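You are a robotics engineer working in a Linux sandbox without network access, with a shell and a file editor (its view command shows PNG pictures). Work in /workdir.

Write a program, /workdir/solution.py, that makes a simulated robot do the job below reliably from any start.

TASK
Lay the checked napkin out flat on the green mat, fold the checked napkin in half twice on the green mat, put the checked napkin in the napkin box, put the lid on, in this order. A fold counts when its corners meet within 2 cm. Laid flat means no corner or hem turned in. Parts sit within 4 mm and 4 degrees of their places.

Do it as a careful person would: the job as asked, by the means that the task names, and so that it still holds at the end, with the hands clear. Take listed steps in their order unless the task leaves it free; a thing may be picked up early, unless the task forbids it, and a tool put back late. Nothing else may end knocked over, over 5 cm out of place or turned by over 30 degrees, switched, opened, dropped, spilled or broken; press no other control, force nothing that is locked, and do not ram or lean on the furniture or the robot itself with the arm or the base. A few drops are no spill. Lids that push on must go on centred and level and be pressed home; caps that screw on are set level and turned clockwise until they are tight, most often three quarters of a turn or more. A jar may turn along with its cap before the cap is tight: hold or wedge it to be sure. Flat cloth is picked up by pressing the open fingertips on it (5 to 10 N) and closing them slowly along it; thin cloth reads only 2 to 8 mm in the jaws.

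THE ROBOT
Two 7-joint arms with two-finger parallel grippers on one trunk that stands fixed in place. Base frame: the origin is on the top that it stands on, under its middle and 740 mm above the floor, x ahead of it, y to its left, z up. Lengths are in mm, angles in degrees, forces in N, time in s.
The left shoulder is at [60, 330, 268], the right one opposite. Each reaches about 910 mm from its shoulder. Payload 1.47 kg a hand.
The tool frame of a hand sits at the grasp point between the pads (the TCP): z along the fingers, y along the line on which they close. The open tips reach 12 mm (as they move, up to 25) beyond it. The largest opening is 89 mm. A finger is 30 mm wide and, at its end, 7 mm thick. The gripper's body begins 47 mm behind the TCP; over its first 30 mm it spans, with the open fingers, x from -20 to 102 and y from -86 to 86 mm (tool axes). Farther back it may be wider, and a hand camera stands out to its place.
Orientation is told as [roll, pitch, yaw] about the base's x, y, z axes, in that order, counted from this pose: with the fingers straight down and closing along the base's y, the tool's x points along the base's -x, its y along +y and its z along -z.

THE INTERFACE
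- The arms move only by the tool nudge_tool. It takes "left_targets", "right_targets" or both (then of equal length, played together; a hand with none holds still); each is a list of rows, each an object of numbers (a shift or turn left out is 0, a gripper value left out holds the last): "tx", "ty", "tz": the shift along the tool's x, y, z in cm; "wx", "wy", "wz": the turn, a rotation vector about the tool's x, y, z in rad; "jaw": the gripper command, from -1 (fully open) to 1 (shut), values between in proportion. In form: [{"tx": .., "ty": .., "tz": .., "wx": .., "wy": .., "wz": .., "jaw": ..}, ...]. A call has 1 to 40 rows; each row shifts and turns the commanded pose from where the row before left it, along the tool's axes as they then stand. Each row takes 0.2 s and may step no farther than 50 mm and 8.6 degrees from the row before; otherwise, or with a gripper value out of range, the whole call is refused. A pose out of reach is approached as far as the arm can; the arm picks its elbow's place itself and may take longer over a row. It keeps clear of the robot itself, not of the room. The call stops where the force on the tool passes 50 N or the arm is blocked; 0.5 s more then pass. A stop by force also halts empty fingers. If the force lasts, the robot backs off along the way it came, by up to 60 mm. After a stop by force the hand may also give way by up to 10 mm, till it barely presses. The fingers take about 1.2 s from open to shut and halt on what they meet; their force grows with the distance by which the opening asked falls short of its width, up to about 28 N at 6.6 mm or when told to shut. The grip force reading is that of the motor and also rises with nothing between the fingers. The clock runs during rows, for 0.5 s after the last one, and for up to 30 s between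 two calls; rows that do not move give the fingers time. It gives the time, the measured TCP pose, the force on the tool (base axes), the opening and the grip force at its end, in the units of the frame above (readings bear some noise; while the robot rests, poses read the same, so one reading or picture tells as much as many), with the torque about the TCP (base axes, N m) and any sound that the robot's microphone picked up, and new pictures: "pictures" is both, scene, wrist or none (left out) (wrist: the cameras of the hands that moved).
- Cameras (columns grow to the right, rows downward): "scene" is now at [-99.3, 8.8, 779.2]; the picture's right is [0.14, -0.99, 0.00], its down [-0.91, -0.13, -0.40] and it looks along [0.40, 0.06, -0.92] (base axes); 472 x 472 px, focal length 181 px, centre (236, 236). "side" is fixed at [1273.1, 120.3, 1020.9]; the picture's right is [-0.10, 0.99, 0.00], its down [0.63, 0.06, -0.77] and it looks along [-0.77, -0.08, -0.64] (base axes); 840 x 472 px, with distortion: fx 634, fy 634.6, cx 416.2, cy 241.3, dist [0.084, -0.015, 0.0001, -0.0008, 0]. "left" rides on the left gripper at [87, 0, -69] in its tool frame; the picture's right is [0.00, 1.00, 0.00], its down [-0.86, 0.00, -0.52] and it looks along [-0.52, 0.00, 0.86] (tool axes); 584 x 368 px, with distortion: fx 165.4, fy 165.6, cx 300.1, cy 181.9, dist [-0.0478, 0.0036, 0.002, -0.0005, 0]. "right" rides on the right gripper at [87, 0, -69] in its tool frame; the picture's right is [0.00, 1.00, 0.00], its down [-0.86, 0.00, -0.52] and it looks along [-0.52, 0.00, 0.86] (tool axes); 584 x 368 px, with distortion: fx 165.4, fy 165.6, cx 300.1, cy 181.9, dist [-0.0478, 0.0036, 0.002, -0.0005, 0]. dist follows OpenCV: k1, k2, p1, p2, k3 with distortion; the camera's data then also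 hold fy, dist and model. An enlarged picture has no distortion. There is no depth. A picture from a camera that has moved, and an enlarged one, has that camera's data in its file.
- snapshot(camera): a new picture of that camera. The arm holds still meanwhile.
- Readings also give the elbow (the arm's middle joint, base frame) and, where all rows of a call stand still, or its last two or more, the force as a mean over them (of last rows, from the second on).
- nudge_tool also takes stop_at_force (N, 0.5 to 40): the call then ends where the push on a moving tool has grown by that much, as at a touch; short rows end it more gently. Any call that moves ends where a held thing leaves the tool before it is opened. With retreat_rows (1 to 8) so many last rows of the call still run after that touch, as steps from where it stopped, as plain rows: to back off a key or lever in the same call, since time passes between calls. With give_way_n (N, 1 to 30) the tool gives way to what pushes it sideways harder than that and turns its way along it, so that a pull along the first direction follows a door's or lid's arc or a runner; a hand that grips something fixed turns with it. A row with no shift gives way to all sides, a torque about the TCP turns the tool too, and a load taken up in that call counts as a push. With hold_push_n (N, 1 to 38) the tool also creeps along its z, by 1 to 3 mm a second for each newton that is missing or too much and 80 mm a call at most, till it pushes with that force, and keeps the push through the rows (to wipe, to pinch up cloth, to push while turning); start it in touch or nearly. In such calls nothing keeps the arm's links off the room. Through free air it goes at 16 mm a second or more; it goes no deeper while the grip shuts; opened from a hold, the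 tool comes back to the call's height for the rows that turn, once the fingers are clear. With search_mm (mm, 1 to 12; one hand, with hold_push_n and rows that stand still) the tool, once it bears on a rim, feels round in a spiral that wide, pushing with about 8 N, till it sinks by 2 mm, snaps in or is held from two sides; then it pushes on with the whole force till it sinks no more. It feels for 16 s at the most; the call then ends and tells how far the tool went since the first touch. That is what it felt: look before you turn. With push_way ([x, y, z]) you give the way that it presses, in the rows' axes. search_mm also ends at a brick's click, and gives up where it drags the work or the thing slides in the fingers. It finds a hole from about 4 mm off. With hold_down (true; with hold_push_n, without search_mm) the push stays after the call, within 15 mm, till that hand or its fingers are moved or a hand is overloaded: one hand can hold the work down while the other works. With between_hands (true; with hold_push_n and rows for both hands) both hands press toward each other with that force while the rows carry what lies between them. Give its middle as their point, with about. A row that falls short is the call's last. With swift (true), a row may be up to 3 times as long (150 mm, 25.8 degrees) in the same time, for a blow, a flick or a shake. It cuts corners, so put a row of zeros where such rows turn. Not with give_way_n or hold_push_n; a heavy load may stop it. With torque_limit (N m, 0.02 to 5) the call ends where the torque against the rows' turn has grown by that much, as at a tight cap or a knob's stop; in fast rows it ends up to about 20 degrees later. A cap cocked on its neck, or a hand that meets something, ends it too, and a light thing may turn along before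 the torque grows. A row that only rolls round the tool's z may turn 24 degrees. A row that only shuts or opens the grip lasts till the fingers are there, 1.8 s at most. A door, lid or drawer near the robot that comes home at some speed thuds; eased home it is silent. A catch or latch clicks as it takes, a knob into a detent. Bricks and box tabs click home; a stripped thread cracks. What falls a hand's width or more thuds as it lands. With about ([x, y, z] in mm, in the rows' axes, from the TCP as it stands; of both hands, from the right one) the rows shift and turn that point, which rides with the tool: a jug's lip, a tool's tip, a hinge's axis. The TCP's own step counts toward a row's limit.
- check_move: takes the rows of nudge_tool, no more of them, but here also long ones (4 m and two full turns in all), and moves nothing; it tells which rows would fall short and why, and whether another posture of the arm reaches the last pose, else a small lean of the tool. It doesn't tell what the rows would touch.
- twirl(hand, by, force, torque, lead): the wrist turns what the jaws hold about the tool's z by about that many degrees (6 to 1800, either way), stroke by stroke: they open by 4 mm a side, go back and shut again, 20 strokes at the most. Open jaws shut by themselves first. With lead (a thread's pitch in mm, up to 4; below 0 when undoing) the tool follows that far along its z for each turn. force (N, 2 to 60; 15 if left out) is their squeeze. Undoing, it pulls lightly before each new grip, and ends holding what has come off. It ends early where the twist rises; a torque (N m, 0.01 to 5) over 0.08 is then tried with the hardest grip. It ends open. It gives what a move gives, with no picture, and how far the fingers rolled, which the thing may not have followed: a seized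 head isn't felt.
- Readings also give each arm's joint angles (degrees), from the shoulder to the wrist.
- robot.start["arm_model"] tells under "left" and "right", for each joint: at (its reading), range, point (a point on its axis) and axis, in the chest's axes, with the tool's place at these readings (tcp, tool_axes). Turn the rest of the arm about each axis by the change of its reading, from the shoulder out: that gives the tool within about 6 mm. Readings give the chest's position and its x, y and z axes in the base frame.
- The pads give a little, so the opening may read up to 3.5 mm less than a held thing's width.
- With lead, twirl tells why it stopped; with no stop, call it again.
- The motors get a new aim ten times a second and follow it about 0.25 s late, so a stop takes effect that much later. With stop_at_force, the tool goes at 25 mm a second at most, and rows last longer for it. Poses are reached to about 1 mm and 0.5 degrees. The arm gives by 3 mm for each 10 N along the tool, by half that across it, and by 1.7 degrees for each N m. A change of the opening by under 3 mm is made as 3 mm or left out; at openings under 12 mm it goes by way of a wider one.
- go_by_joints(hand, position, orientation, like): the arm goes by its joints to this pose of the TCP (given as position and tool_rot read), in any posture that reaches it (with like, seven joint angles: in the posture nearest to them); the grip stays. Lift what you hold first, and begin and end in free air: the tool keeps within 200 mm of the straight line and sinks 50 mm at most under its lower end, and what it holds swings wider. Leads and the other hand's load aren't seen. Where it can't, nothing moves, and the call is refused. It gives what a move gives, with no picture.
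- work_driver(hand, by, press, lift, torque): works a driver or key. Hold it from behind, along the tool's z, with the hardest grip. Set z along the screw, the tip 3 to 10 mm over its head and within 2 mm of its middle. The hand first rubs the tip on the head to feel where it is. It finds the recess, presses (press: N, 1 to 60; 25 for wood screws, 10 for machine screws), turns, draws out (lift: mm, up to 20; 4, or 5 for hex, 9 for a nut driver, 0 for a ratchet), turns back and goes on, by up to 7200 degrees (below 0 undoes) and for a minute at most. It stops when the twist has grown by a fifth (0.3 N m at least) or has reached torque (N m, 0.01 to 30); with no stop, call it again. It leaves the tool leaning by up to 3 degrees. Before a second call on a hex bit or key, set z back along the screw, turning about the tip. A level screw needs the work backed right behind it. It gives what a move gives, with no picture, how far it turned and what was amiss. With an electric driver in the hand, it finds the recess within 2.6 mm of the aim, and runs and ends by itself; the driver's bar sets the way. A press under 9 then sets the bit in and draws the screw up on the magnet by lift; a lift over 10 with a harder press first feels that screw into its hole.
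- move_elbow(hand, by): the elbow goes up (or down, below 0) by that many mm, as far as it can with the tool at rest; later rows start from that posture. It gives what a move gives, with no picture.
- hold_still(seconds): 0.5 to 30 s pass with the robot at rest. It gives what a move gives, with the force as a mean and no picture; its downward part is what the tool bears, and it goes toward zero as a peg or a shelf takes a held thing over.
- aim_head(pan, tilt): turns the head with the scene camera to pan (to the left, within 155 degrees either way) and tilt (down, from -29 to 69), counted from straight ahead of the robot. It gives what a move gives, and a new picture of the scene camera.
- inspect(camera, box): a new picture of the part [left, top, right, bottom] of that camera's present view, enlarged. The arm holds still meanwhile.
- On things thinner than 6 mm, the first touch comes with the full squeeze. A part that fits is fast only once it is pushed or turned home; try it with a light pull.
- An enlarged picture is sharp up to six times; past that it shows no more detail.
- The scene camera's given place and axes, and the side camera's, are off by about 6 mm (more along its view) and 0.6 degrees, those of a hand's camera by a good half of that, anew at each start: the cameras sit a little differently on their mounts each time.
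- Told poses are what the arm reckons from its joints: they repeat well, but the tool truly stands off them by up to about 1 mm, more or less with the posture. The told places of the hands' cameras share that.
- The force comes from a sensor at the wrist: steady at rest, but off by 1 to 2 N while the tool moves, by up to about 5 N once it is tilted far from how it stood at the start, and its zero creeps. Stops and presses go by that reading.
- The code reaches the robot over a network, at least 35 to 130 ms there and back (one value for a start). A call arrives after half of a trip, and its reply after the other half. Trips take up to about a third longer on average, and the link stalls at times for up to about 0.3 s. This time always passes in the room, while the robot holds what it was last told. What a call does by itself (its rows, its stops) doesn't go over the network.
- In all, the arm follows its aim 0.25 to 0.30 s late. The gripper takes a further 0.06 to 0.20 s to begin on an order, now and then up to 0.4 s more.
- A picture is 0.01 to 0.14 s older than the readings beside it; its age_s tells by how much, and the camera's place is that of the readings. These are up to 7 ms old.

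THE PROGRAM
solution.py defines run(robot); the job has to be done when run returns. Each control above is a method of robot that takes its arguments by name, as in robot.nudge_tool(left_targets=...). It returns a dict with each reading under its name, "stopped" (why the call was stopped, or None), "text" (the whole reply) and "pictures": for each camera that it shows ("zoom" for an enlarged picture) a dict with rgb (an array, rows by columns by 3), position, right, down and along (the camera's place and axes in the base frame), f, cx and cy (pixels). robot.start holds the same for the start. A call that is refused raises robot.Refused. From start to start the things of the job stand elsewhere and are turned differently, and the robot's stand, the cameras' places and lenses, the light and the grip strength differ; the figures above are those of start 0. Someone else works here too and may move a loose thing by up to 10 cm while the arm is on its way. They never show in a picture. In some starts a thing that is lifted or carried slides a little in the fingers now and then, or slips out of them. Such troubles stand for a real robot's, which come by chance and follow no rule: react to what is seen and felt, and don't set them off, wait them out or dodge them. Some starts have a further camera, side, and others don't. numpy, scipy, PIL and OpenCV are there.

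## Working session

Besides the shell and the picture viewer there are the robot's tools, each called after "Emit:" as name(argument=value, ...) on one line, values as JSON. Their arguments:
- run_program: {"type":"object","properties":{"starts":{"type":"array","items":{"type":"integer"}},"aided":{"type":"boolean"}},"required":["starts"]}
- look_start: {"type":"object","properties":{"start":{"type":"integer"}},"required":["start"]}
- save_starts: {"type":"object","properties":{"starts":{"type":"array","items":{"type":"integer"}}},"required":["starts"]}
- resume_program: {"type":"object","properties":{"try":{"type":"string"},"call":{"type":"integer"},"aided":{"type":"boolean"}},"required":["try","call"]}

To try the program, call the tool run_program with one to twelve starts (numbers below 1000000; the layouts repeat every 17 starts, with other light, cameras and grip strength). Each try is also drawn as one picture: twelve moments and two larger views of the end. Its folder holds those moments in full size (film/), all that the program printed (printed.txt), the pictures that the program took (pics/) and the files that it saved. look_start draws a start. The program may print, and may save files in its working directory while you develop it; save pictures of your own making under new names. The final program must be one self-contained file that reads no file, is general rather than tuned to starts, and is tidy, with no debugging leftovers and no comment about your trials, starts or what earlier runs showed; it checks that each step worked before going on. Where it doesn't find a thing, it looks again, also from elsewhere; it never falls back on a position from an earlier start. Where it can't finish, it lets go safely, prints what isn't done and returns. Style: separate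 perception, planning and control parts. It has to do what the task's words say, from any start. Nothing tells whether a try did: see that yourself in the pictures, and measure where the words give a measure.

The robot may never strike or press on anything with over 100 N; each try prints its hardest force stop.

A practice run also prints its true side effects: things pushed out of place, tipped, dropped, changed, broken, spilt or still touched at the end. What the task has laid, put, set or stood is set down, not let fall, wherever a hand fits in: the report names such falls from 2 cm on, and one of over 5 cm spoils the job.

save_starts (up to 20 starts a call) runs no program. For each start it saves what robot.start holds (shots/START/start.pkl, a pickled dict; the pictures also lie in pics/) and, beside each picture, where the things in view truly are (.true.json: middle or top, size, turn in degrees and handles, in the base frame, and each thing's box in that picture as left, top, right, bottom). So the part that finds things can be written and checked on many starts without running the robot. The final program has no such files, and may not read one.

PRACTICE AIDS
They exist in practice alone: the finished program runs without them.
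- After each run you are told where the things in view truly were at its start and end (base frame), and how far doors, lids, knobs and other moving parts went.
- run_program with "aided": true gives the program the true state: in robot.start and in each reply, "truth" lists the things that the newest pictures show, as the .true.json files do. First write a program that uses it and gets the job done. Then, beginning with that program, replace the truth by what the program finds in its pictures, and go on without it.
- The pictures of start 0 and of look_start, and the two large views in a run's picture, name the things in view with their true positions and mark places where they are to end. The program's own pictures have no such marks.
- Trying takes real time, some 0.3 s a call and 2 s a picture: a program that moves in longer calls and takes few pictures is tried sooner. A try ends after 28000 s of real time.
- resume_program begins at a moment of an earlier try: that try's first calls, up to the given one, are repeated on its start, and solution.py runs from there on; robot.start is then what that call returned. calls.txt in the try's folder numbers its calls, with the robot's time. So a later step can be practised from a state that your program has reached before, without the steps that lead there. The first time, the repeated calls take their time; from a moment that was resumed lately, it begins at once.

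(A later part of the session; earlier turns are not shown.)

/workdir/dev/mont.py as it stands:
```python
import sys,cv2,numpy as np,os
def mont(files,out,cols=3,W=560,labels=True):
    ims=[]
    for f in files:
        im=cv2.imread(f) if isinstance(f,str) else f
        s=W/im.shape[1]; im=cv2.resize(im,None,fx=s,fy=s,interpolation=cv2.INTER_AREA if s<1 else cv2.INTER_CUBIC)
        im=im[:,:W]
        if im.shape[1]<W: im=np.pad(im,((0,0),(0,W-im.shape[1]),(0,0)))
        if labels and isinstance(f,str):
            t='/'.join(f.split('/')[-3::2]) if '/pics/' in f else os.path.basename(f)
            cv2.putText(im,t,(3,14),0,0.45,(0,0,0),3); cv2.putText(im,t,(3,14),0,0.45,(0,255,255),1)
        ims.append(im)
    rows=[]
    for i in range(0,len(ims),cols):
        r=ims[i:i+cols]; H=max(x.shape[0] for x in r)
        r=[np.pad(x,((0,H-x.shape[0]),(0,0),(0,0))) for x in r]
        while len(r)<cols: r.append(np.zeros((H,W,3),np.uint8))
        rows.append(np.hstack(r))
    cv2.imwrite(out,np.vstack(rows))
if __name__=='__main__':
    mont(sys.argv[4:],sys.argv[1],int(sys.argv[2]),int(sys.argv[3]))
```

```bash
cd /workdir; cat src/e_job.py
```

```text
# ======================================================================================
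# The job
# ======================================================================================

OWN_HAND = {'box': 'left', 'lid': 'right'}
STEPS = ('lay the napkin flat', 'fold it in half', 'fold it in half again', 'put it in the box', 'put the lid on')
HEAD_TURNS = ((0, 58), (25, 55), (-25, 55), (0, 40))


class Job:
    def __init__(self, robot):
        self.arms = Arms(robot)
        self.eyes = Eyes(self.arms)
        self.mat = None
        self.blocks = {}
        self.homes = {}
        self.history = []
        self.done = 0

    # ----- looking --------------------------------------------------------------------

    def search(self, find):
        """What a finder makes of the head camera's pictures, tried with the head turned several ways."""
        self.arms.travel({})
        for pan, tilt in HEAD_TURNS:
            found = find(self.eyes.turn_head(pan, tilt))
            if found is not None:
                return found
        found = find(self.view_from('right', survey_pose(np.array([420., -60.]))))
        if found is None:
            raise GiveUp('something that the job needs is not to be seen')
        return found

    def view_from(self, hand, pose):
        self.arms.travel({hand: pose})
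        return self.eyes.snapshot(hand)

    def picture_of(self, block, hand, view):
        return self.eyes.close_up(hand, replace(block, side=block.side + 50).vertices(), view).picture

    def locate(self, name, hand, yaw=None):
        """Measures the box or the lid from straight above, following it if it has been moved."""
        for attempt in range(5):
            block = self.blocks[name]
            view = self.view_from(hand, hover_pose(hand, block.centre, 230, yaw))
            rough = find_blocks(view).get(name)
            fitted = rough and fit_block([self.picture_of(rough, hand, view)], rough, self.eyes.mounts[hand])
            if fitted:
                found = fitted[0]
            else:
                found = rough or self.search(lambda seen: find_blocks(seen).get(name))
            self.blocks[name] = replace(found, yaw=block.yaw + wrap(found.yaw - block.yaw, 90))
            DEV.note('locate', name, bool(fitted), self.blocks[name])
            if fitted and length(found.centre - block.centre) < 40:
                return self.blocks[name]
        raise Setback(f'the {name} could not be measured')

    def calibrate(self, name):
        """Finds how a hand's camera sits on its mount, from views of a block at several turns and heights."""
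        hand = OWN_HAND[name]
        for attempt in range(3):
            block = self.locate(name, hand)
            middle = easy_yaw(hand, block.centre)
            poses = [hover_pose(hand, block.centre + shift, z, middle + turn) for shift, z, turn in
                     (((50, 0), 340, 75), ((0, 0), 190, 75), ((0, 0), 190, -75), ((-40, 0), 340, -75))]
            pictures = [self.picture_of(block, hand, self.view_from(hand, pose)) for pose in poses]
            fitted = fit_block(pictures, replace(block, side=(BOX if name == 'box' else LID).side),
                               self.eyes.mounts[hand], calibrate=True, reaches=(12, 6, 3, 3))
            DEV.note('calibrate', name, fitted)
            if fitted and length(fitted[0].centre - block.centre) < 12:
                self.blocks[name], self.eyes.mounts[hand] = fitted
                return

    def survey(self):
        """Looks at the napkin from above, once nothing else is in the way; beside the mat if it is not on it."""
        for shift in ((0, 0), (-30, -120), (-30, 100)):
            pose = survey_pose(work_centre(self.mat) + shift)
            view = self.view_from('right', pose)
            for name, block in intruders(find_blocks(view), self.blocks, self.mat).items():
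                DEV.note('MOVED', name, block)
                self.blocks[name] = block
                self.park(name)
                view = self.view_from('right', pose)
            cloth = self.cloth_within('right', self.mat.low - 30, self.mat.high + 30, view)
            if cloth:
                return cloth
        box = self.blocks['box'].centre
        view = self.view_from('left', hover_pose('left', box - [60, 80], 370))
        cloth = self.cloth_within('left', np.array([150, box[1] - 330]), box + 250, view)
        if not cloth:
            raise GiveUp('the napkin is not to be seen')
        return cloth

    def cloth_within(self, hand, low, high, view=None, least=0.1):
        rim = at_height(list(itertools.product(*zip(low, high))), 0)
        cloth = find_cloth(self.eyes.close_up(hand, rim, view), self.mat, window=(low, high))
        DEV.show(cloth) if cloth else None
        return cloth if cloth and cloth.share > least else None

    # ----- box and lid ----------------------------------------------------------------

    def take(self, name, hand, grip):
        opening = 26 if name == 'box' else 72
        self.arms.travel({hand: raised(grip)}, opening)
        self.arms.move([{hand: shifted(grip, z=32 if name == 'box' else 20)}])
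        self.arms.move([{hand: grip}], step=5, stop_at_force=8)
        self.arms.wait([hand], opening=0)
        if not self.arms.holds(hand) or (self.arms.opening(hand) > 30) != (name == 'lid'):
            raise Setback(f'the grip on the {name} failed')

    def release(self, hand):
        self.arms.wait([hand], opening=min(self.arms.opening(hand) + 24, WIDE_OPEN), may_stop=True)
        self.arms.move([{hand: raised(self.arms.aim[hand])}], step=25, may_stop=True)

    def set_down(self, hand):
        """Lowers the box or the lid, if a hand still holds it, until it stands, and lets go."""
        self.arms.wait([hand], 3, may_stop=True)
        pose = self.arms.aim[hand]
        if self.arms.holds(hand) and self.arms.squeezes(hand):
            self.arms.move([{hand: pose_at(pose, 38, pose[3])}], step=3, may_stop=True, stop_at_force=3)
        self.release(hand)

    def carry(self, name, hand, goal, obstacles=(), cloth=None):
        """Brings the box or the lid to a goal, just clear of the table, and sees that it got there."""
        for attempt in range(6):
            try:
                block = self.locate(name, hand)
                if length(block.centre - goal.centre) < 12 and abs(block.yaw - goal.yaw) < 5:
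                    return
                others = [b.corners() for other, b in self.blocks.items() if other != name]
                route = plan_route(block, goal, others + list(obstacles), self.mat)
                poses = route and plan_carry(name, block, route, hand, cloth)
                if not poses:
                    raise GiveUp(f'there is no way to carry the {name}')
                self.take(name, hand, poses[0])
                self.homes.setdefault(name, block)
                try:
                    self.arms.move([{hand: shifted(pose, z=8)} for pose in poses], step=30)
                    self.arms.move([{hand: poses[-1]}], step=3, may_stop=True, stop_at_force=3)
                finally:
                    self.blocks[name] = carried(block, poses[0], self.arms.aim[hand])
                self.release(hand)
            except Setback as setback:
                DEV.note('SETBACK', setback)
                self.set_down(hand)
        raise GiveUp(f'the {name} could not be moved')

    def park(self, name, cloth=None):
        """Puts the box or the lid on a free place beside the work."""
        hand, block = OWN_HAND[name], self.blocks[name]
        view = self.view_from(hand, hover_pose(hand, block.centre, 340))
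        places, own = parking_places(name, block, self.mat), replace(block, side=260).corners()
        free = [p for p in places if clutter(view, replace(p, side=p.side + 50).corners(), own) < 0.03]
        self.carry(name, hand, free[0] if free else max(places, key=lambda p: p.centre[0]), cloth=cloth)

    def clear_mat(self):
        self.mat = self.search(find_mat)
        for name in OWN_HAND:
            self.blocks[name] = self.search(lambda view: find_blocks(view).get(name))
        for name in OWN_HAND:
            self.calibrate(name)
        overview = self.view_from('right', survey_pose(work_centre(self.mat)))
        self.mat = find_mat(overview) or self.mat
        DEV.note('mat', self.mat)
        for name in OWN_HAND:
            self.park(name, find_cloth(overview, self.mat))

    # ----- laying flat ----------------------------------------------------------------

    def let_go(self):
        """Lowers whatever cloth the hands still hold onto the mat, opens them and lifts them clear."""
        arms, anyway = self.arms, dict(may_stop=True, guarded=False)
        holding = [hand for hand in HANDS if arms.opening(hand) < 12 and arms.holds(hand) and arms.aim[hand][2] > 45]
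        empty = [hand for hand in HANDS if hand not in holding]
        if empty:
            arms.wait(empty, 2, max(30, *map(arms.opening, empty)), **anyway)
            arms.move([{hand: raised(arms.aim[hand]) for hand in empty}], **anyway)
        if holding:
            if empty:
                arms.move(plan_travel(arms.aim, {**arms.aim, empty[0]: REST[empty[0]]}), **anyway)
            middle = np.mean([arms.aim[hand][:2] for hand in holding], 0)
            shift = np.clip(middle, work_centre(self.mat) - 70, work_centre(self.mat) + 70) - middle
            over = arms.stance(holding, shift)
            arms.move([over, {hand: pose_at(pose, TIP + 12, pose[3]) for hand, pose in over.items()}], step=25, **anyway)
            arms.wait(holding, 2, 30, **anyway)
            arms.move([{hand: raised(arms.aim[hand]) for hand in holding}], **anyway)

    def approach(self, lays, opening=None):
        """Brings the hands over the grasp of the first of the lays that the robot can carry out."""
        for lay in itertools.islice(lays, 12):
            start = lay.grasp.stance(lay.grasp.middle, 0)
            try:
                self.arms.travel(lifted(start, FREE_HEIGHT - TIP), opening or PINCH_OPENINGS[lay.hold.kind])
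            except Setback as setback:
                DEV.note('SETBACK approach', setback)
                continue
            if self.arms.reaches([start] + lay.lift() + lay.stances()):
                DEV.plan(lay)
                return lay
        raise Setback('the napkin is out of reach')

    def lay_out(self, lay):
        """Lifts the napkin by a hold, draws it taut between the hands and trails it out on the mat."""
        arms, hands = self.arms, lay.grasp.yaws
        arms.pinch(lay.grasp)
        arms.move(lay.lift())
        gap = arms.stretch(lay.hold.width - 2 * lay.hold.inset + 14) if len(hands) == 2 else arms.wait(hands, 3)
        DEV.note('gap', lay.grasp.gap, '->', gap)
        arms.move(lay.stances(gap), step=25)
        if lay.hold.kind == 'hem':
            arms.smooth_out(hands, 25 * lay.course)
        else:
            arms.move([arms.stance(hands)] * 3 + [arms.stance(hands, z=40)], PINCH_OPENINGS[lay.hold.kind], step=15)
        self.history.append(lay)

    def sweep_edges(self, cloth):
        for hold in sweeping_holds(cloth):
            grasp = next(grasps_for(hold), None)
            if grasp is not None:
                DEV.note('plan sweep', hold.places)
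                self.arms.travel({hand: raised(pose) for hand, pose in grasp.pinning(14, 0).items()}, 14)
                self.arms.sweep(grasp, 74)

    def lay_flat(self):
        """Unfolds the napkin until it lies flat on the mat, and gives it as it then lies."""
        touches = setbacks = 0
        swept = False
        for attempt in range(30):
            try:
                cloth = self.survey()
                DEV.stage(self, 'unfold')
                flaw = unevenness(cloth)
                if flaw <= max(touches - 2, 0) and self.mat.margin(outer_square(cloth)) > 0:
                    return cloth
                touches += flaw < 30
                swept = flaw < 30 and not swept and bool(self.history) and self.history[-1].hold.kind == 'hem'
                if swept:
                    self.sweep_edges(cloth)
                else:
                    holds = unfolding_holds(cloth, self.blocks, self.history)
                    self.lay_out(self.approach(plan_unfolding(holds[setbacks % len(holds):], self.mat)))
                setbacks = 0
            except Setback as setback:
                DEV.note('SETBACK', setback)
                setbacks += 1
                self.let_go()
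        raise GiveUp('the napkin would not lie flat')

    # ----- folding --------------------------------------------------------------------

    def lower_corners(self, lay, guesses, leeway):
        """The corners of the half that lies on the mat, each seen by the hand that will come down on it."""
        corners = []
        for hand, guess, other in zip(lay.grasp.yaws, guesses, guesses[::-1]):
            cloth = self.cloth_within(hand, guess - 95, guess + 95, least=0.02)
            corner = cloth and cloth.corner_near(guess, lay.course, normal_toward(lay.course, other - guess), leeway)
            DEV.note('lower', hand, corner, 'guess', guess)
            if corner is None or length(corner - guess) > 2 * leeway:
                raise Setback('a lower corner is not to be seen')
            corners.append(corner)
        return corners

    def fold_over(self, lay, weights):
        """With the edge in hand, trails the free half onto the mat and lays the edge onto its corners."""
        self.arms.move(lay.lift(), step=35)
        self.arms.wait(HANDS, 4)
        self.arms.move(lay.stances(), step=18)
        run, height = lay.profile[-1]
        planned = lay.grasp.stance(lay.origin, 0, lay.turn, lay.hold.width)
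        lower = self.lower_corners(lay, [pose[:2] for pose in planned.values()], leeway=45)
        aimed = aim_at_corners(lay, lower, weights)
        run = (lay.origin + run * lay.course - aimed.origin) @ aimed.course
        self.arms.move(replace(aimed, profile=[(0.5 * run + 6, 0.55 * height), (16, 18)]).stances(), step=15)
        aimed = aim_at_corners(lay, self.lower_corners(lay, lower, leeway=20), weights)
        self.arms.move(replace(aimed, profile=[(4, 8), (0, 4)]).stances(), step=8)
        DEV.note('landed', aimed.origin, aimed.course)
        DEV.peek(self.arms, 'landed')
        self.arms.let_fall_outward(HANDS, aimed.course)
        DEV.peek(self.arms, 'released')
        self.arms.sweep(flattening_grasp(aimed), 66)
        DEV.peek(self.arms, 'swept')
        return self.survey()

    def fold_once(self, cloth):
        """Gives the folded napkin and the way from its hems to its crease."""
        lay = self.approach(first_folds(cloth, self.mat))
        self.arms.pinch(lay.grasp)
        cloth = self.fold_over(lay, weights=(0.5, 0.5))
        DEV.stage(self, 'folded once', lay.course)
        if not is_folded(cloth, 1):
            raise Setback('the first fold is askew')
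        return cloth, lay.course

    def fold_again(self, cloth, toward_crease):
        """Folds the other way, aiming at the corner on the side where all four corners are to meet."""
        lay = self.approach(second_folds(cloth, self.mat), BITE + 10)
        self.arms.scoop(lay.grasp, thickness=1.6)
        weights = [0.8 if (place - lay.grasp.middle) @ toward_crease < 0 else 0.2 for place in lay.hold.places]
        cloth = self.fold_over(lay, weights)
        DEV.stage(self, 'folded twice', lay.course)
        if not is_folded(cloth, 2):
            raise Setback('the second fold is askew')
        return cloth, lay.course

    # ----- packing --------------------------------------------------------------------

    def pack(self, cloth, toward_crease):
        box = self.locate('box', 'left')
        lay = self.approach(plan_packing(cloth, toward_crease, box), PACKING_BITE + 10)
        self.arms.scoop(lay.grasp, thickness=3.2)
        self.arms.move(lay.lift(), step=30)
        DEV.peek(self.arms, 'hanging')
        self.arms.move(lay.stances(), step=15)
        self.arms.let_fall_outward(lay.grasp.yaws, -lay.course)
        box = self.locate('box', 'left')
        view = self.view_from('left', hover_pose('left', box.centre - 87 * unit(box.centre - SHOULDER['left']), 260))
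        DEV.stage(self, 'packed')
        DEV.save(view, 'packed')
        if not lies_in_box(view, box):
            raise Setback('the napkin does not lie folded in the box')

    def fold_and_pack(self):
        for attempt in range(4):
            try:
                self.done = 0
                cloth = self.lay_flat()
                self.done, self.history = 1, []
                cloth, toward_crease = self.fold_once(cloth)
                self.done = 2
                cloth, toward_crease = self.fold_again(cloth, toward_crease)
                self.done = 3
                self.pack(cloth, toward_crease)
                self.done = 4
                return
            except Setback as setback:
                DEV.note('SETBACK round', setback)
                self.let_go()
        raise GiveUp('the napkin would not stay as it was laid')

    # ----- closing the box ------------------------------------------------------------

    def lid_in_hand(self, hand, lid, grip):
        """Measures where the lid hangs in the fingers."""
        pose = self.arms.measured(hand)
        rise = pose[2] - grip[2]
        expected = replace(carried(lid, grip, pose), foot=rise, top=LID.top + rise)
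        fitted = fit_block([self.eyes.snapshot(hand).picture], expected, self.eyes.mounts[hand], reaches=(14, 6, 3))
        DEV.note('in hand', expected.centre, expected.yaw, fitted and (fitted[0].centre, fitted[0].yaw))
        return fitted[0] if fitted else expected

    def put_lid_on(self, hand):
        """Tells whether the lid went home; if it did not, it is put back on the table."""
        arms, box, lid = self.arms, self.locate('box', hand), self.locate('lid', hand)
        plan = plan_capping(lid, box, hand)
        if plan is None:
            raise Setback('the lid is out of reach')
        grip, seat = plan
        self.take('lid', hand, grip)
        route = [{hand: shifted(riding_pose(grip, lid, place), z=z)} for place, z in plan_lid_route(lid, seat, box, self.mat)]
        try:
            arms.move(route + route[-1:], step=25)
        finally:
            self.blocks['lid'] = carried(lid, grip, arms.aim[hand])
        over = riding_pose(arms.measured(hand), self.lid_in_hand(hand, lid, grip), seat)
        arms.move([{hand: over}])
        arms.move([{hand: pose_at(over, grip[2] + 15, over[3])}], step=3, may_stop=True, stop_at_force=6)
        for force in (8, 18):
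            arms.wait([hand], 5, hold_push_n=force)
            DEV.note('skirt', arms.measured(hand)[2] - grip[2])
        seated = arms.measured(hand)[2] - grip[2] < 25
        if not seated:
            arms.move([{hand: over}] + route[::-1], step=25)
            arms.move([{hand: grip}], step=3, may_stop=True, stop_at_force=3)
            self.blocks['lid'] = lid
        self.release(hand)
        return seated

    def close_box(self):
        """Brings the box back to where it stood and puts the lid on, handing the lid over if need be."""
        self.carry('box', 'left', self.homes.get('box', self.blocks['box']))
        DEV.stage(self, 'box home')
        for attempt in range(7):
            hand = next((h for h in HANDS[::-1] if plan_capping(self.blocks['lid'], self.blocks['box'], h)), None)
            try:
                if hand is None:
                    self.carry('lid', 'right', relay_place(self.blocks['lid'], self.blocks['box'], self.mat))
                elif self.put_lid_on(hand):
                    self.done = 5
                    return
            except Setback as setback:
                DEV.note('SETBACK lid', setback)
                self.set_down(hand or 'right')
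        raise GiveUp('the lid would not go on')


def run(robot):
    job = Job(robot)
    try:
        job.clear_mat()
        job.fold_and_pack()
        job.close_box()
        job.arms.travel({})
    except (Setback, GiveUp) as reason:
        DEV.note('TROUBLE', reason)
        job.let_go()
        if job.done < len(STEPS):
            print(f'Not done: {", ".join(STEPS[job.done:])}; {reason}.')
```

```bash
cd /workdir; sed -n 275,368p src/c_plan.py
```

```text
class Hold:
    """Places on the napkin, one for each hand that is to take it, and the way from them into the cloth.

    Its kind is 'hem' for the very edge, 'loose' for two places farther in, 'tip' for one hand on a
    tip of the outline and 'heap' for one hand on the top of a heap.
    """
    kind: str
    places: list
    inward: np.ndarray
    depth: float = DEEP                 # how far they lie from the edge
    width: float = NAPKIN               # the most cloth that there can be along that edge
    closing: list = None                # the lines on which the fingers shut, if not the inward one
    inset: float = INSET                # how far the places lie from the ends of that edge


def edge_hold(a, b, toward, depth, inset=None):
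    inset = HEM_INSET if inset is None else inset
    along = unit(b - a)
    inward = normal_toward(along, toward - a)
    places = [a + inset * along + depth * inward, b - inset * along + depth * inward]
    return Hold('hem', places, inward, depth, length(b - a), inset=inset)


def edge_holds(cloth, depth, gap=None):
    """The holds on the four edges of a napkin that lies square, in the order of `outer_square`."""
    rough = outer_square(cloth)
    corners = [cloth.corner_near(p, unit(rough[k - 1] - p), unit(rough[k - 3] - p)) for k, p in enumerate(rough)]
    return [edge_hold(a, b, rough.mean(0), depth, None if gap is None else (length(b - a) - gap) / 2)
            for a, b in zip(corners, np.roll(corners, -1, 0))]


def onto_cloth(cloth, place, line):
    """The nearest place where a pinch along a line has both fingers on the cloth."""
    for _, dx, dy in sorted((np.hypot(dx, dy), dx, dy) for dx in range(-48, 49, 4) for dy in range(-48, 49, 4)):
        if cloth.covers([place + [dx, dy] + step * line for step in (-16, 0, 16)]).all():
            return place + [dx, dy]
    return place


def loose_hold(cloth, places, inward, depth=DEEP, width=NAPKIN):
    """A hold near the places whose pinches run with the checks, since the cloth hardly buckles aslant."""
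    closing = [cloth.along_checks(place, inward) for place in places]
    places = [onto_cloth(cloth, place, line) for place, line in zip(places, closing)]
    if len(places) == 1:
        return Hold('tip', places, inward, depth, width, closing)
    return Hold('loose', places, normal_toward(places[1] - places[0], inward), depth, width, closing)


def reuse(hold, last):
    """From 1 for a hold on the edge that was let go last to -1 for one on the edge that trailed."""
    return 0 if last is None or len(last.hold.places) == 1 else float(-last.course @ hold.inward)


def square_holds(cloth, last):
    """Holds on the hems of a nearly flat napkin. A turned-in edge is left to hang, since a pinch would fix it."""
    short = shortfalls(cloth, outer_square(cloth))
    wear = 6 if last is not None and last.hold.kind == 'hem' else 25
    flaws = [(short[k] + short[k - 3] + 2 * max(NAPKIN - 4 - hold.width, 0) + wear * reuse(hold, last), hold)
             for k, hold in enumerate(edge_holds(cloth, SHALLOW))]
    return [replace(hold, width=NAPKIN) for _, hold in sorted(flaws, key=lambda item: item[0])]


def hem_end(cloth, corner, sign):
    """Where the hem that leaves a corner, ahead or back along the outline, is lost from sight."""
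    points = cloth.along_outline(corner.index, 0, sign * (NAPKIN + 40))
    end, lag = 25, 14
    while end < len(points) - 1:
        run = unit(points[end] - points[0])
        if (unit(points[end] - points[end - lag]) @ run < np.cos(np.radians(38))
                or length(points[end] - points[0]) > NAPKIN + 8):
            break
        end += 1
    run = unit(points[end - lag] - points[0])
    for k in range(50, end - 35, 20):
        if cloth.follows_checks(points[k] + 22 * sign * left_of(run), points[k + 10] - points[k - 10]) < 0.1:
            return points[k]
    return points[np.argmax((points[:end] - points[0]) @ run)]


def hem_holds(cloth, last):
    """Holds along a hem that runs out from a clear corner, the most promising first."""
    found = []
    for corner, sign in itertools.product([c for c in cloth.corners if c.clear], (1, -1)):
        end = hem_end(cloth, corner, sign)
        other = min(cloth.corners, key=lambda c: length(c.place - end))
        end, quality = (other.place, other.quality) if length(other.place - end) < 20 else (end, 0)
        reach = length(end - corner.place)
        whole = other.clear and quality > 0 and reach > NAPKIN - 22
        if reach > 0.62 * NAPKIN and cloth.share > 0.33:
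            hold = replace(edge_hold(corner.place, end, cloth.centre, SHALLOW), width=NAPKIN)
            if not whole or cloth.share < 0.62:
                hold = loose_hold(cloth, [p + (DEEP - SHALLOW) * hold.inward for p in hold.places], hold.inward)
            found.append((2 * reach / NAPKIN + corner.quality + quality + whole - reuse(hold, last), hold))
    return [hold for _, hold in sorted(found, key=lambda item: -item[0])]
```

```bash
cd /workdir; cat dev/x32.py dev/xlib.py dev/hook.py dev/show.sh; cat dev/x28.py
```

```text
def truth(job,tag,hands=HANDS,box=(170,90,430,300)):
    for hand in hands:
        d=job.arms.call('inspect',camera=hand,box=list(box)); cv2.imwrite(f'peek_{DEV.n+DEV.base:04d}_{tag}_{hand[0]}.png',d['pictures']['zoom']['rgb'][:,:,::-1])
    return np.array(DEV.truth['checked napkin']['own_corners'],float)
def rel(C,o,c,tag):
    DEV.note('REL',tag,np.round(np.c_[(C[:,:2]-o)@c,(C[:,:2]-o)@left_of(c),C[:,2]]).astype(int).tolist())
def result(job,tag):
    C=truth(job,'',()); D=np.linalg.norm(C[:,None]-C,axis=-1)
    DEV.note('RESULT',tag,np.round(np.sort(D[np.triu_indices(4,1)])).astype(int).tolist(),'top',DEV.truth['checked napkin']['top_z'])
def hand_footprint(pose):
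    return pose[:2]+turned(np.array([(20,62),(-20,62),(-105,25),(-105,-25),(-20,-62),(20,-62)],float),pose[3])
def probe(job):
    a=job.arms
    for opening in (56,):
      for cl,cr in ((45,-45),(-135,-45),(-135,-90),(-45,-90),(45,-90),(90,-90)):
        st=lambda gap:{'left':pose_at((400,gap/2),110,cl-180),'right':pose_at((400,-gap/2),110,cr-180)}
        a.travel(st(260),opening)
        ok=[g for g in (170,160,150,140,130,120,110) if a.reaches([st(g)])]
        DEV.note('PROBE',opening,cl,cr,min(ok,default=None))
def corner_hold(corners,centre,depth=10):
    along=unit(corners[-1]-corners[0]) if len(corners)==2 else None
    if along is None:
        d=unit(centre-corners[0]); return Hold('corner',[corners[0]+depth*d],d,depth,closing=[left_of(d)])
    inward=normal_toward(along,centre-corners[0]); ds=[unit(inward+along),unit(inward-along)]
    return Hold('corner',[p+depth*d for p,d in zip(corners,ds)],inward,depth*.707,length(corners[1]-corners[0]),[left_of(d) for d in ds],depth*.707)
PINCH_OPENINGS['corner']=56.
def squeeze(a,g):
    S=g.stance(g.middle,0); r=finger_reach(56)-TIP
    a.move([lifted(S,30),lifted(S,r+2.5)],56,step=25)
    a.press(S,6)
    for k in range(3):
        if not a.wait(S,opening=0,hold_push_n=6,may_stop=True): break
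    a.move([a.stance(S,z=14)],may_stop=True)
    DEV.note('squeezed',[a.opening(h) for h in S])
def _wait(self,hands,rows=1,opening=None,**options): return self.move([self.stance(hands)]*rows,opening,**options)
Arms.wait=_wait
def quad(cloth):
    rough=outer_square(cloth)
    return np.array([cloth.corner_near(p,unit(rough[k-1]-p),unit(rough[k-3]-p)) for k,p in enumerate(rough)])

_ps=pair_slack
def pair_slack(stance):
    left, right = (forearm_points(hand, stance[hand]) for hand in HANDS)
    arms = np.linalg.norm(left[:, None] - right, axis=-1).min() - 80
    if length(stance['left'][:2] - stance['right'][:2]) > 400: return arms
    return min(arms, gap_between(*(hand_footprint(stance[hand]) for hand in HANDS)) - 10)
PINCH_OPENINGS['middle']=30.
def middle_holds(Q,long_only):
    out=[]
    for k in range(2):
        a,b=(Q[k]+Q[k+1])/2,(Q[k+2]+Q[k-1])/2
        if long_only and length(a-b)>220: continue
        u=unit(b-a); inset=min(17,(length(b-a)-121)/2)
        out+=[Hold('middle',[a+inset*u,b-inset*u],s*left_of(u),0,length(b-a),inset=inset) for s in (1,-1)]
    return out
def plan_mid(holds,mat,courses):
    profile=[(-235,178),(-228,140),(-190,110),(-120,65),(-55,25),(-20,8),(-14,4)]
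    options=[]
    for hold in holds:
        for g,course in itertools.product(grasps_for(hold),courses):
            turn=wrap(course+180-heading(hold.inward))
            options.append((abs(turn),Lay(g,turn,way(course),work_centre(mat)+90*way(course),profile)))
    return feasible(options,Lay.stances)
def scene(job,tag,xy):
    DEV.save(job.eyes.close_up('scene',np.array([[*(xy+d),z] for d in (-170,170) for z in (0,200)])),tag+'_s')
def experiment(robot):
    job=Job(robot); two=robot.start['clock']>340; DEV.restore(job,'028_start2' if two else '028_start6'); a=job.arms
    cloth=job.survey(); Q=quad(cloth); C0=truth(job,'',())
    lay=job.approach(plan_mid(middle_holds(Q,True),job.mat,(0,180))); g=lay.grasp
    order=np.argsort((C0[:,:2]-g.middle)@lay.hold.inward); R=lambda C,tag:rel(C[order],g.middle,lay.hold.inward,tag); R(C0,'before')
    a.pinch(g); R(truth(job,'pinched'),'pinched')
    a.move([g.stance(g.middle,45)],step=10); R(truth(job,'tent',box=(150,60,450,300)),'tent')
    k=int(np.argmin([length(p-C0[:,:2].mean(0)) for p in lay.hold.places])); hand=list(g.yaws)[k]
    a.wait([hand],3,60); R(truth(job,'open',(hand,),box=(150,60,450,300)),'open')
    a.move([{hand:g.stance(g.middle,12)[hand]}],step=12); a.wait([hand],opening=0); a.move([g.stance(g.middle,45)],step=12)
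    R(truth(job,'regrip',(hand,),box=(150,60,450,300)),'regrip')
    a.move(lay.lift(),step=25); a.wait(HANDS,3); R=lambda C,tag:rel(C[order],lay.origin,lay.course,tag)
    R(truth(job,'hang',box=(100,40,500,330)),'hang')
    a.move(lay.stances(),step=15); R(truth(job,'landed',box=(100,40,500,330)),'landed')
    a.let_fall_outward(HANDS,-lay.course)
    cloth=job.survey(); R(truth(job,'',()),'end'); result(job,'f2'); is_folded(cloth,2)

def truth(job,tag,hands=HANDS,box=(170,90,430,300)):
    for hand in hands:
        d=job.arms.call('inspect',camera=hand,box=list(box)); cv2.imwrite(f'peek_{DEV.n+DEV.base:04d}_{tag}_{hand[0]}.png',d['pictures']['zoom']['rgb'][:,:,::-1])
    return np.array(DEV.truth['checked napkin']['own_corners'],float)
def rel(C,o,c,tag):
    DEV.note('REL',tag,np.round(np.c_[(C[:,:2]-o)@c,(C[:,:2]-o)@left_of(c),C[:,2]]).astype(int).tolist())
def result(job,tag):
    C=truth(job,'',()); D=np.linalg.norm(C[:,None]-C,axis=-1)
    DEV.note('RESULT',tag,np.round(np.sort(D[np.triu_indices(4,1)])).astype(int).tolist(),'top',DEV.truth['checked napkin']['top_z'])
def hand_footprint(pose):
    return pose[:2]+turned(np.array([(20,62),(-20,62),(-105,25),(-105,-25),(-20,-62),(20,-62)],float),pose[3])
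def probe(job):
    a=job.arms
    for opening in (56,):
      for cl,cr in ((45,-45),(-135,-45),(-135,-90),(-45,-90),(45,-90),(90,-90)):
        st=lambda gap:{'left':pose_at((400,gap/2),110,cl-180),'right':pose_at((400,-gap/2),110,cr-180)}
        a.travel(st(260),opening)
        ok=[g for g in (170,160,150,140,130,120,110) if a.reaches([st(g)])]
        DEV.note('PROBE',opening,cl,cr,min(ok,default=None))
def corner_hold(corners,centre,depth=10):
    along=unit(corners[-1]-corners[0]) if len(corners)==2 else None
    if along is None:
        d=unit(centre-corners[0]); return Hold('corner',[corners[0]+depth*d],d,depth,closing=[left_of(d)])
    inward=normal_toward(along,centre-corners[0]); ds=[unit(inward+along),unit(inward-along)]
    return Hold('corner',[p+depth*d for p,d in zip(corners,ds)],inward,depth*.707,length(corners[1]-corners[0]),[left_of(d) for d in ds],depth*.707)
PINCH_OPENINGS['corner']=56.
def squeeze(a,g):
    S=g.stance(g.middle,0); r=finger_reach(56)-TIP
    a.move([lifted(S,30),lifted(S,r+2.5)],56,step=25)
    a.press(S,6)
    for k in range(3):
        if not a.wait(S,opening=0,hold_push_n=6,may_stop=True): break
    a.move([a.stance(S,z=14)],may_stop=True)
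    DEV.note('squeezed',[a.opening(h) for h in S])
def _wait(self,hands,rows=1,opening=None,**options): return self.move([self.stance(hands)]*rows,opening,**options)
Arms.wait=_wait
def quad(cloth):
    rough=outer_square(cloth)
    return np.array([cloth.corner_near(p,unit(rough[k-1]-p),unit(rough[k-3]-p)) for k,p in enumerate(rough)])


# ---- development hook (not in the final program) ----
import time as _time, pickle as _pickle, glob as _glob, traceback as _tb, os as _os
np.set_printoptions(precision=1, suppress=True, linewidth=220)
class _Dev:
    def __init__(s): s.f=open('log.txt','a',buffering=1); s.n=0; s.k=0; s.t0=_time.time(); s.truth={}; s.clock=0; s.base=0
    def note(s,*a): print('  NOTE',*[round(float(x),1) if isinstance(x,(float,np.floating)) else x for x in a],file=s.f)
    def show(s,cloth,marks=None,text=''):
        t=cloth.top; im=np.ascontiguousarray(np.clip(t.rgb,0,255).astype(np.uint8)[::-1,::-1,::-1]); H,W=im.shape[:2]
        px=lambda p:(int(round(W-1-(p[1]-t.low[1])/t.step)),int(round(H-1-(p[0]-t.low[0])/t.step)))
        if marks is None: s.k+=1; s.cloth=cloth
        for c in cloth.corners:
            if c.quality>0.15: cv2.putText(im,'%d'%(c.quality*100),px(c.place-c.inward*24+[-6,14]),0,0.6,(0,0,255) if c.quality>0.4 else (255,0,0),2)
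        for p in (marks if marks is not None else []): cv2.drawMarker(im,px(p),(0,0,0),cv2.MARKER_CROSS,16,2)
        for p in s.truth.get('checked napkin',{}).get('own_corners',[]): cv2.circle(im,px(p),3,(255,255,0),1)
        cv2.putText(im,f'call {s.n+s.base} '+text,(4,H-8),0,0.6,(255,255,255),2)
        cv2.imwrite(f'top_{s.k:02d}.png',im)
        if text: s.note('plan',text)
    def plan(s,lay):
        s.show(s.cloth,lay.hold.places,f"{lay.hold.kind} w{lay.hold.width:.0f} {''.join(h[0] for h in lay.grasp.yaws)} t{lay.turn:.0f} c{heading(lay.course):.0f} {lay.profile[0][0]:.0f}")
    def save(s,view,tag): cv2.imwrite(f'peek_{s.n+s.base:04d}_{tag}.png',view.picture['rgb'][:,:,::-1])
    def stage(s,job,name,extra=None):
        if s.clock>MAXCLOCK and name=='unfold': raise GiveUp('dev time cap')
        st={k:v for k,v in job.__dict__.items() if k not in('arms','eyes')}; st['extra']=extra
        st['history']=[(l.hold.__dict__,l.grasp.yaws,l.turn,l.course,l.origin,l.profile) for l in job.history]
        st['blocks']={k:dict(v.__dict__) for k,v in job.blocks.items()}; st['homes']={k:dict(v.__dict__) for k,v in job.homes.items()}; st['mat']=dict(job.mat.__dict__)
        _pickle.dump((s.clock,st,job.eyes.mounts,job.arms.aim),open(f'state_{s.n+s.base:04d}.pkl','wb')); s.note('STAGE',name,'call',s.n+s.base)
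    def restore(s,job,folder):
        clock=job.arms.readings['clock']; best=None
        for f in sorted(_glob.glob(f'/workdir/runs/{folder}/state_*.pkl')):
            d=_pickle.load(open(f,'rb'))
            if d[0]<=clock+0.3: best=d; s.base=int(f[-8:-4])
        c,st,mounts,aim=best; job.__dict__.update(st); job.eyes.mounts=mounts
        job.blocks={k:Block(**v) for k,v in st['blocks'].items()}; job.homes={k:Block(**v) for k,v in st.get('homes',{}).items()}; job.mat=Mat(**st['mat'])
        job.history=[Lay(Grasp(Hold(**a),y),*r) for a,y,*r in st.get('history',[])]
        s.note('restored',c,clock)
    def peek(s,arms,tag,on=True,box=(210,130,390,270)):
        if PEEK and on:
            for h in HANDS:
                d=arms.call('inspect',camera=h,box=list(box)); cv2.imwrite(f'peek_{s.n+s.base:04d}_{tag}_{h[0]}.png',d['pictures']['zoom']['rgb'][:,:,::-1])
    def wrap(s,robot):
        dev=s
        class Proxy:
            start=robot.start; Refused=robot.Refused
            def __getattr__(p,name):
                def f(**k):
                    d=getattr(robot,name)(**k); dev.n+=1; dev.clock=d.get('clock',dev.clock)
                    opts={a:b for a,b in k.items() if 'targets' not in a}; rows=len(k.get('left_targets') or k.get('right_targets') or [])
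                    hs=[h for h in HANDS if h+'_targets' in k and name!='check_move']
                    print(f"[{dev.n+dev.base} {_time.time()-dev.t0:.0f}s c{dev.clock}] {name[:5]} {rows or ''} {opts or ''}",*[f"{h[0]}:{np.array(d[h+'_position'])} {np.array(d[h+'_tool_rot'])} F{d[h+'_force']} M{d[h+'_moment']} o{d[h+'_opening']} g{d[h+'_gripper_force']:.0f} j{[round(x) for x in d[h+'_joint angles'][2::2]]}" for h in hs],file=dev.f)
                    for l in d['text'].split('\n'):
                        if not l.startswith(('left_','right_','clock','chest','head ')) and 'times; it has' not in l and 'joints allow' not in l and l!='taken' and 'stops so far' not in l: print('    !',l,file=dev.f)
                    for t in d.get('truth') or []:
                        if 'centre' in t and d.get('pictures') and 'shirt' not in t['name']:
                            old=dev.truth.get(t['name']); dev.truth[t['name']]=t
                            if 'own_corners' in t:
                                if old is None or old['own_corners']!=t['own_corners']:
                                    C=np.array(t['own_corners']); D=np.linalg.norm(C[:,None]-C,axis=-1)
                                    print('  TRUE napkin',C.astype(int).tolist(),'open',t['lies_open'],'top',t['top_z'],'d',np.round(D[[0,1,2,3,0,1],[1,2,3,0,2,3]]).astype(int).tolist(),file=dev.f)
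                            elif old is None or (old['centre'],old['yaw'])!=(t['centre'],t['yaw']): print('  TRUE',t['name'],t['centre'],t['yaw'],'tilt',t.get('tilt'),t.get('foot_top_z'),file=dev.f)
                    return d
                return f
        return Proxy()
DEV=_Dev(); PEEK=True; MAXCLOCK=430
_run=run
def run(robot):
    try: (experiment if 'experiment' in globals() else _run)(DEV.wrap(robot))
    except Exception: DEV.note('EXCEPTION',_tb.format_exc()); print(_tb.format_exc()[-600:])
#!/bin/bash
cd /workdir; date; d=$(ls -d runs/$1*); grep -E -A12 "NOTE EXC" $d/log.txt | tail -4; grep -E "NOTE (REL|PROBE|RESULT|SETB|plan|squee|FOLD|PACK|flat|INFO)|^    ! .*(fall short|stopped)" $d/log.txt | sed 's/  NOTE //; s/, /,/g' | cut -c1-170; python3 dev/mont.py v/m.png 5 ${2:-380} $(ls -tr $d/top_* $d/peek_*)

X0={0:363.1,1:400.4,2:426.8,3:380.6,4:336.1,5:350.9,6:435.9,7:359.4,8:428.4,9:363.8,10:436.8,11:372.8,12:387.8,13:348.1,14:373.3,15:345.5,16:359.8}
VAR={0:(17,'Z','press','1Z','press'),1:(45,'Z','press','1Z','fall'),2:(17,'Z','fall','1C','fall'),3:(45,'Z','fall','1C','press'),
     4:(17,'O','press','2Z','press'),5:(45,'O','press','2Z','fall'),7:(30,'Z','press','1Z','press'),8:(17,'C','fall','1Z','fall'),
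     9:(45,'C','press','1Z','press'),12:(30,'O','fall','2Z','press'),6:(30,'Z','fall','1Z','fall'),10:(45,'Z','press','1Z','press')}
MAXCLOCK=310
def true_corners(job,tag,box=(150,90,450,300),hand='left'):
    d=job.arms.call('inspect',camera=hand,box=list(box)); cv2.imwrite(f'peek_{DEV.n+DEV.base:04d}_{tag}_{hand[0]}.png',d['pictures']['zoom']['rgb'][:,:,::-1])
    return np.array(DEV.truth['checked napkin']['own_corners'],float)
def rel(C,o,c,tag):
    DEV.note('REL',tag,np.round(np.c_[(C[:,:2]-o)@c,(C[:,:2]-o)@left_of(c),C[:,2]]).astype(int).tolist())
def release(job,hands,inward,how):
    a=job.arms
    if how=='fall': a.let_fall_outward(hands,inward); return
    a.press(hands,3)
    op=[12.,19.,26.,33.,33.]
    a.move([a.stance(hands,-inward*o/2) for o in op]+[a.stance(hands,-inward*16.5,32)],op+[None],step=15)
def do_fold(job,lay,mode,how,tag,thick=None,w=(0.5,0.5)):
    a=job.arms; hands=list(lay.grasp.yaws); g=lay.grasp
    C0=np.array(DEV.truth['checked napkin']['own_corners'],float)
    order=np.argsort((C0[:,:2]-g.middle)@lay.hold.inward); low=order[2:]; rel(C0[order],g.middle,lay.hold.inward,tag+' before')
    a.pinch(g) if thick is None else a.scoop(g,thick)
    short=12 if how=='fall' else 22
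    if mode=='C':
        o=C0[low,:2].mean(0); c=-lay.hold.inward
        o=g.middle+((o-g.middle)@c)*c
        prof=[(255,45),(200,95),(147,122),(95,98),(45,50),(short+6,14),(short,4)]
        a.move(Lay(g,0,c,o,prof).stances(),step=18)
    else:
        a.move(lay.lift(),step=35); a.wait(hands,4)
        rel(true_corners(job,tag+'hang',(100,40,500,330),hands[0])[order],lay.origin,lay.course,tag+' hanging')
        a.move(lay.stances(),step=18)
        for h in hands: v=job.eyes.snapshot(h); _pickle.dump((v.picture,job.eyes.mounts[h],a.aim,DEV.truth['checked napkin']),open(f'turn_{tag}_{h}.pkl','wb')); DEV.save(v,tag+'turn_'+h[0])
        C=np.array(DEV.truth['checked napkin']['own_corners'],float); rel(C[order],lay.origin,lay.course,tag+' turn')
        o=C[low,:2].mean(0); c=lay.course; skew=0
        if thick is None:
            skew=np.clip(wrap(heading(normal_toward(C[low[0],:2]-C[low[1],:2],c))-heading(c)),-8,8); c=turned(c,skew)
        else:
            side=normal_toward(c,-job.toward_turned); o=o-side*(lay.hold.width/2-4)
        run,height=lay.profile[-1]; run=(lay.origin+run*lay.course-o)@c
        a.move(Lay(g,lay.turn+skew,c,o,[(0.5*(run+short)+6,0.55*height),(short+16,18),(short+4,8),(short,4)]).stances(),step=15)
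    rel(true_corners(job,tag+'landed',hand=hands[0])[order],o,c,tag+' landed')
    release(job,hands,c,how)
    rel(true_corners(job,tag+'released',hand=hands[0])[order],o,c,tag+' released')
    cloth=job.survey()
    C=np.array(DEV.truth['checked napkin']['own_corners'],float); rel(C[order],o,c,tag+' end')
    D=np.linalg.norm(C[:,None]-C,axis=-1)
    DEV.note('RESULT',tag,mode,how,np.round(np.sort(D[np.triu_indices(4,1)])).astype(int).tolist(),'top',DEV.truth['checked napkin']['top_z'])
    return cloth,c
def experiment(robot):
    global HEM_INSET
    S=min(X0,key=lambda s:abs(X0[s]-robot.start['left_position'][0])); inset,m1,r1,m2,r2=VAR[S]; HEM_INSET=float(inset)
    DEV.note('VARIANT',S,VAR[S])
    job=Job(robot); job.clear_mat()
    try: cloth=job.lay_flat()
    except GiveUp:
        cloth=job.survey()
        if cloth.share<0.85: return
    DEV.stage(job,'flat')
    last=job.history[-1]
    holds=sorted(edge_holds(cloth,SHALLOW if m1!='C' else BITE),key=lambda h:-reuse(h,last))[:1]
    if m1=='C':
        lay=job.approach((Lay(g,0,holds[0].inward,g.middle,[(0,60),(150,120),(290,0)]) for g in grasps_for(holds[0])),BITE+10)
    else:
        lay=job.approach(plan_fold(holds,job.mat,(0,180) if m1=='Z' else (55,-55,125,-125),NAPKIN-BITE))
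    cloth,toward=do_fold(job,lay,m1[0],r1,'f1',0.8 if m1=='C' else None)
    DEV.stage(job,'folded once',toward); is_folded(cloth,1)
    holds=[h for h in edge_holds(cloth,BITE,NARROW_GAP) if h.width<0.7*NAPKIN]
    if m2[0]=='1': holds=[replace(h,places=[np.mean(h.places,0)]) for h in holds]
    if m2=='1C':
        lay=job.approach((Lay(g,0,h.inward,g.middle,[(0,60),(150,120),(290,0)]) for h in holds for g in grasps_for(h)),BITE+10)
    else:
        lay=job.approach(plan_fold(holds,job.mat,(90,-90,0,180) if m2=='1Z' else (0,180,15,-15,165,-165),NAPKIN-BITE),BITE+10)
    job.toward_turned=turned(toward,lay.turn)
    cloth,toward=do_fold(job,lay,m2[1],r2,'f2',1.6)
    DEV.stage(job,'folded twice',toward); is_folded(cloth,2)
    try: job.pack(cloth,toward)
    except Setback as s: DEV.note('SETBACK',s)
    C=np.array(DEV.truth['checked napkin']['own_corners'],float); D=np.linalg.norm(C[:,None]-C,axis=-1)
    DEV.note('RESULT packed',np.round(np.sort(D[np.triu_indices(4,1)])).astype(int).tolist(),'top',DEV.truth['checked napkin']['top_z'])
```

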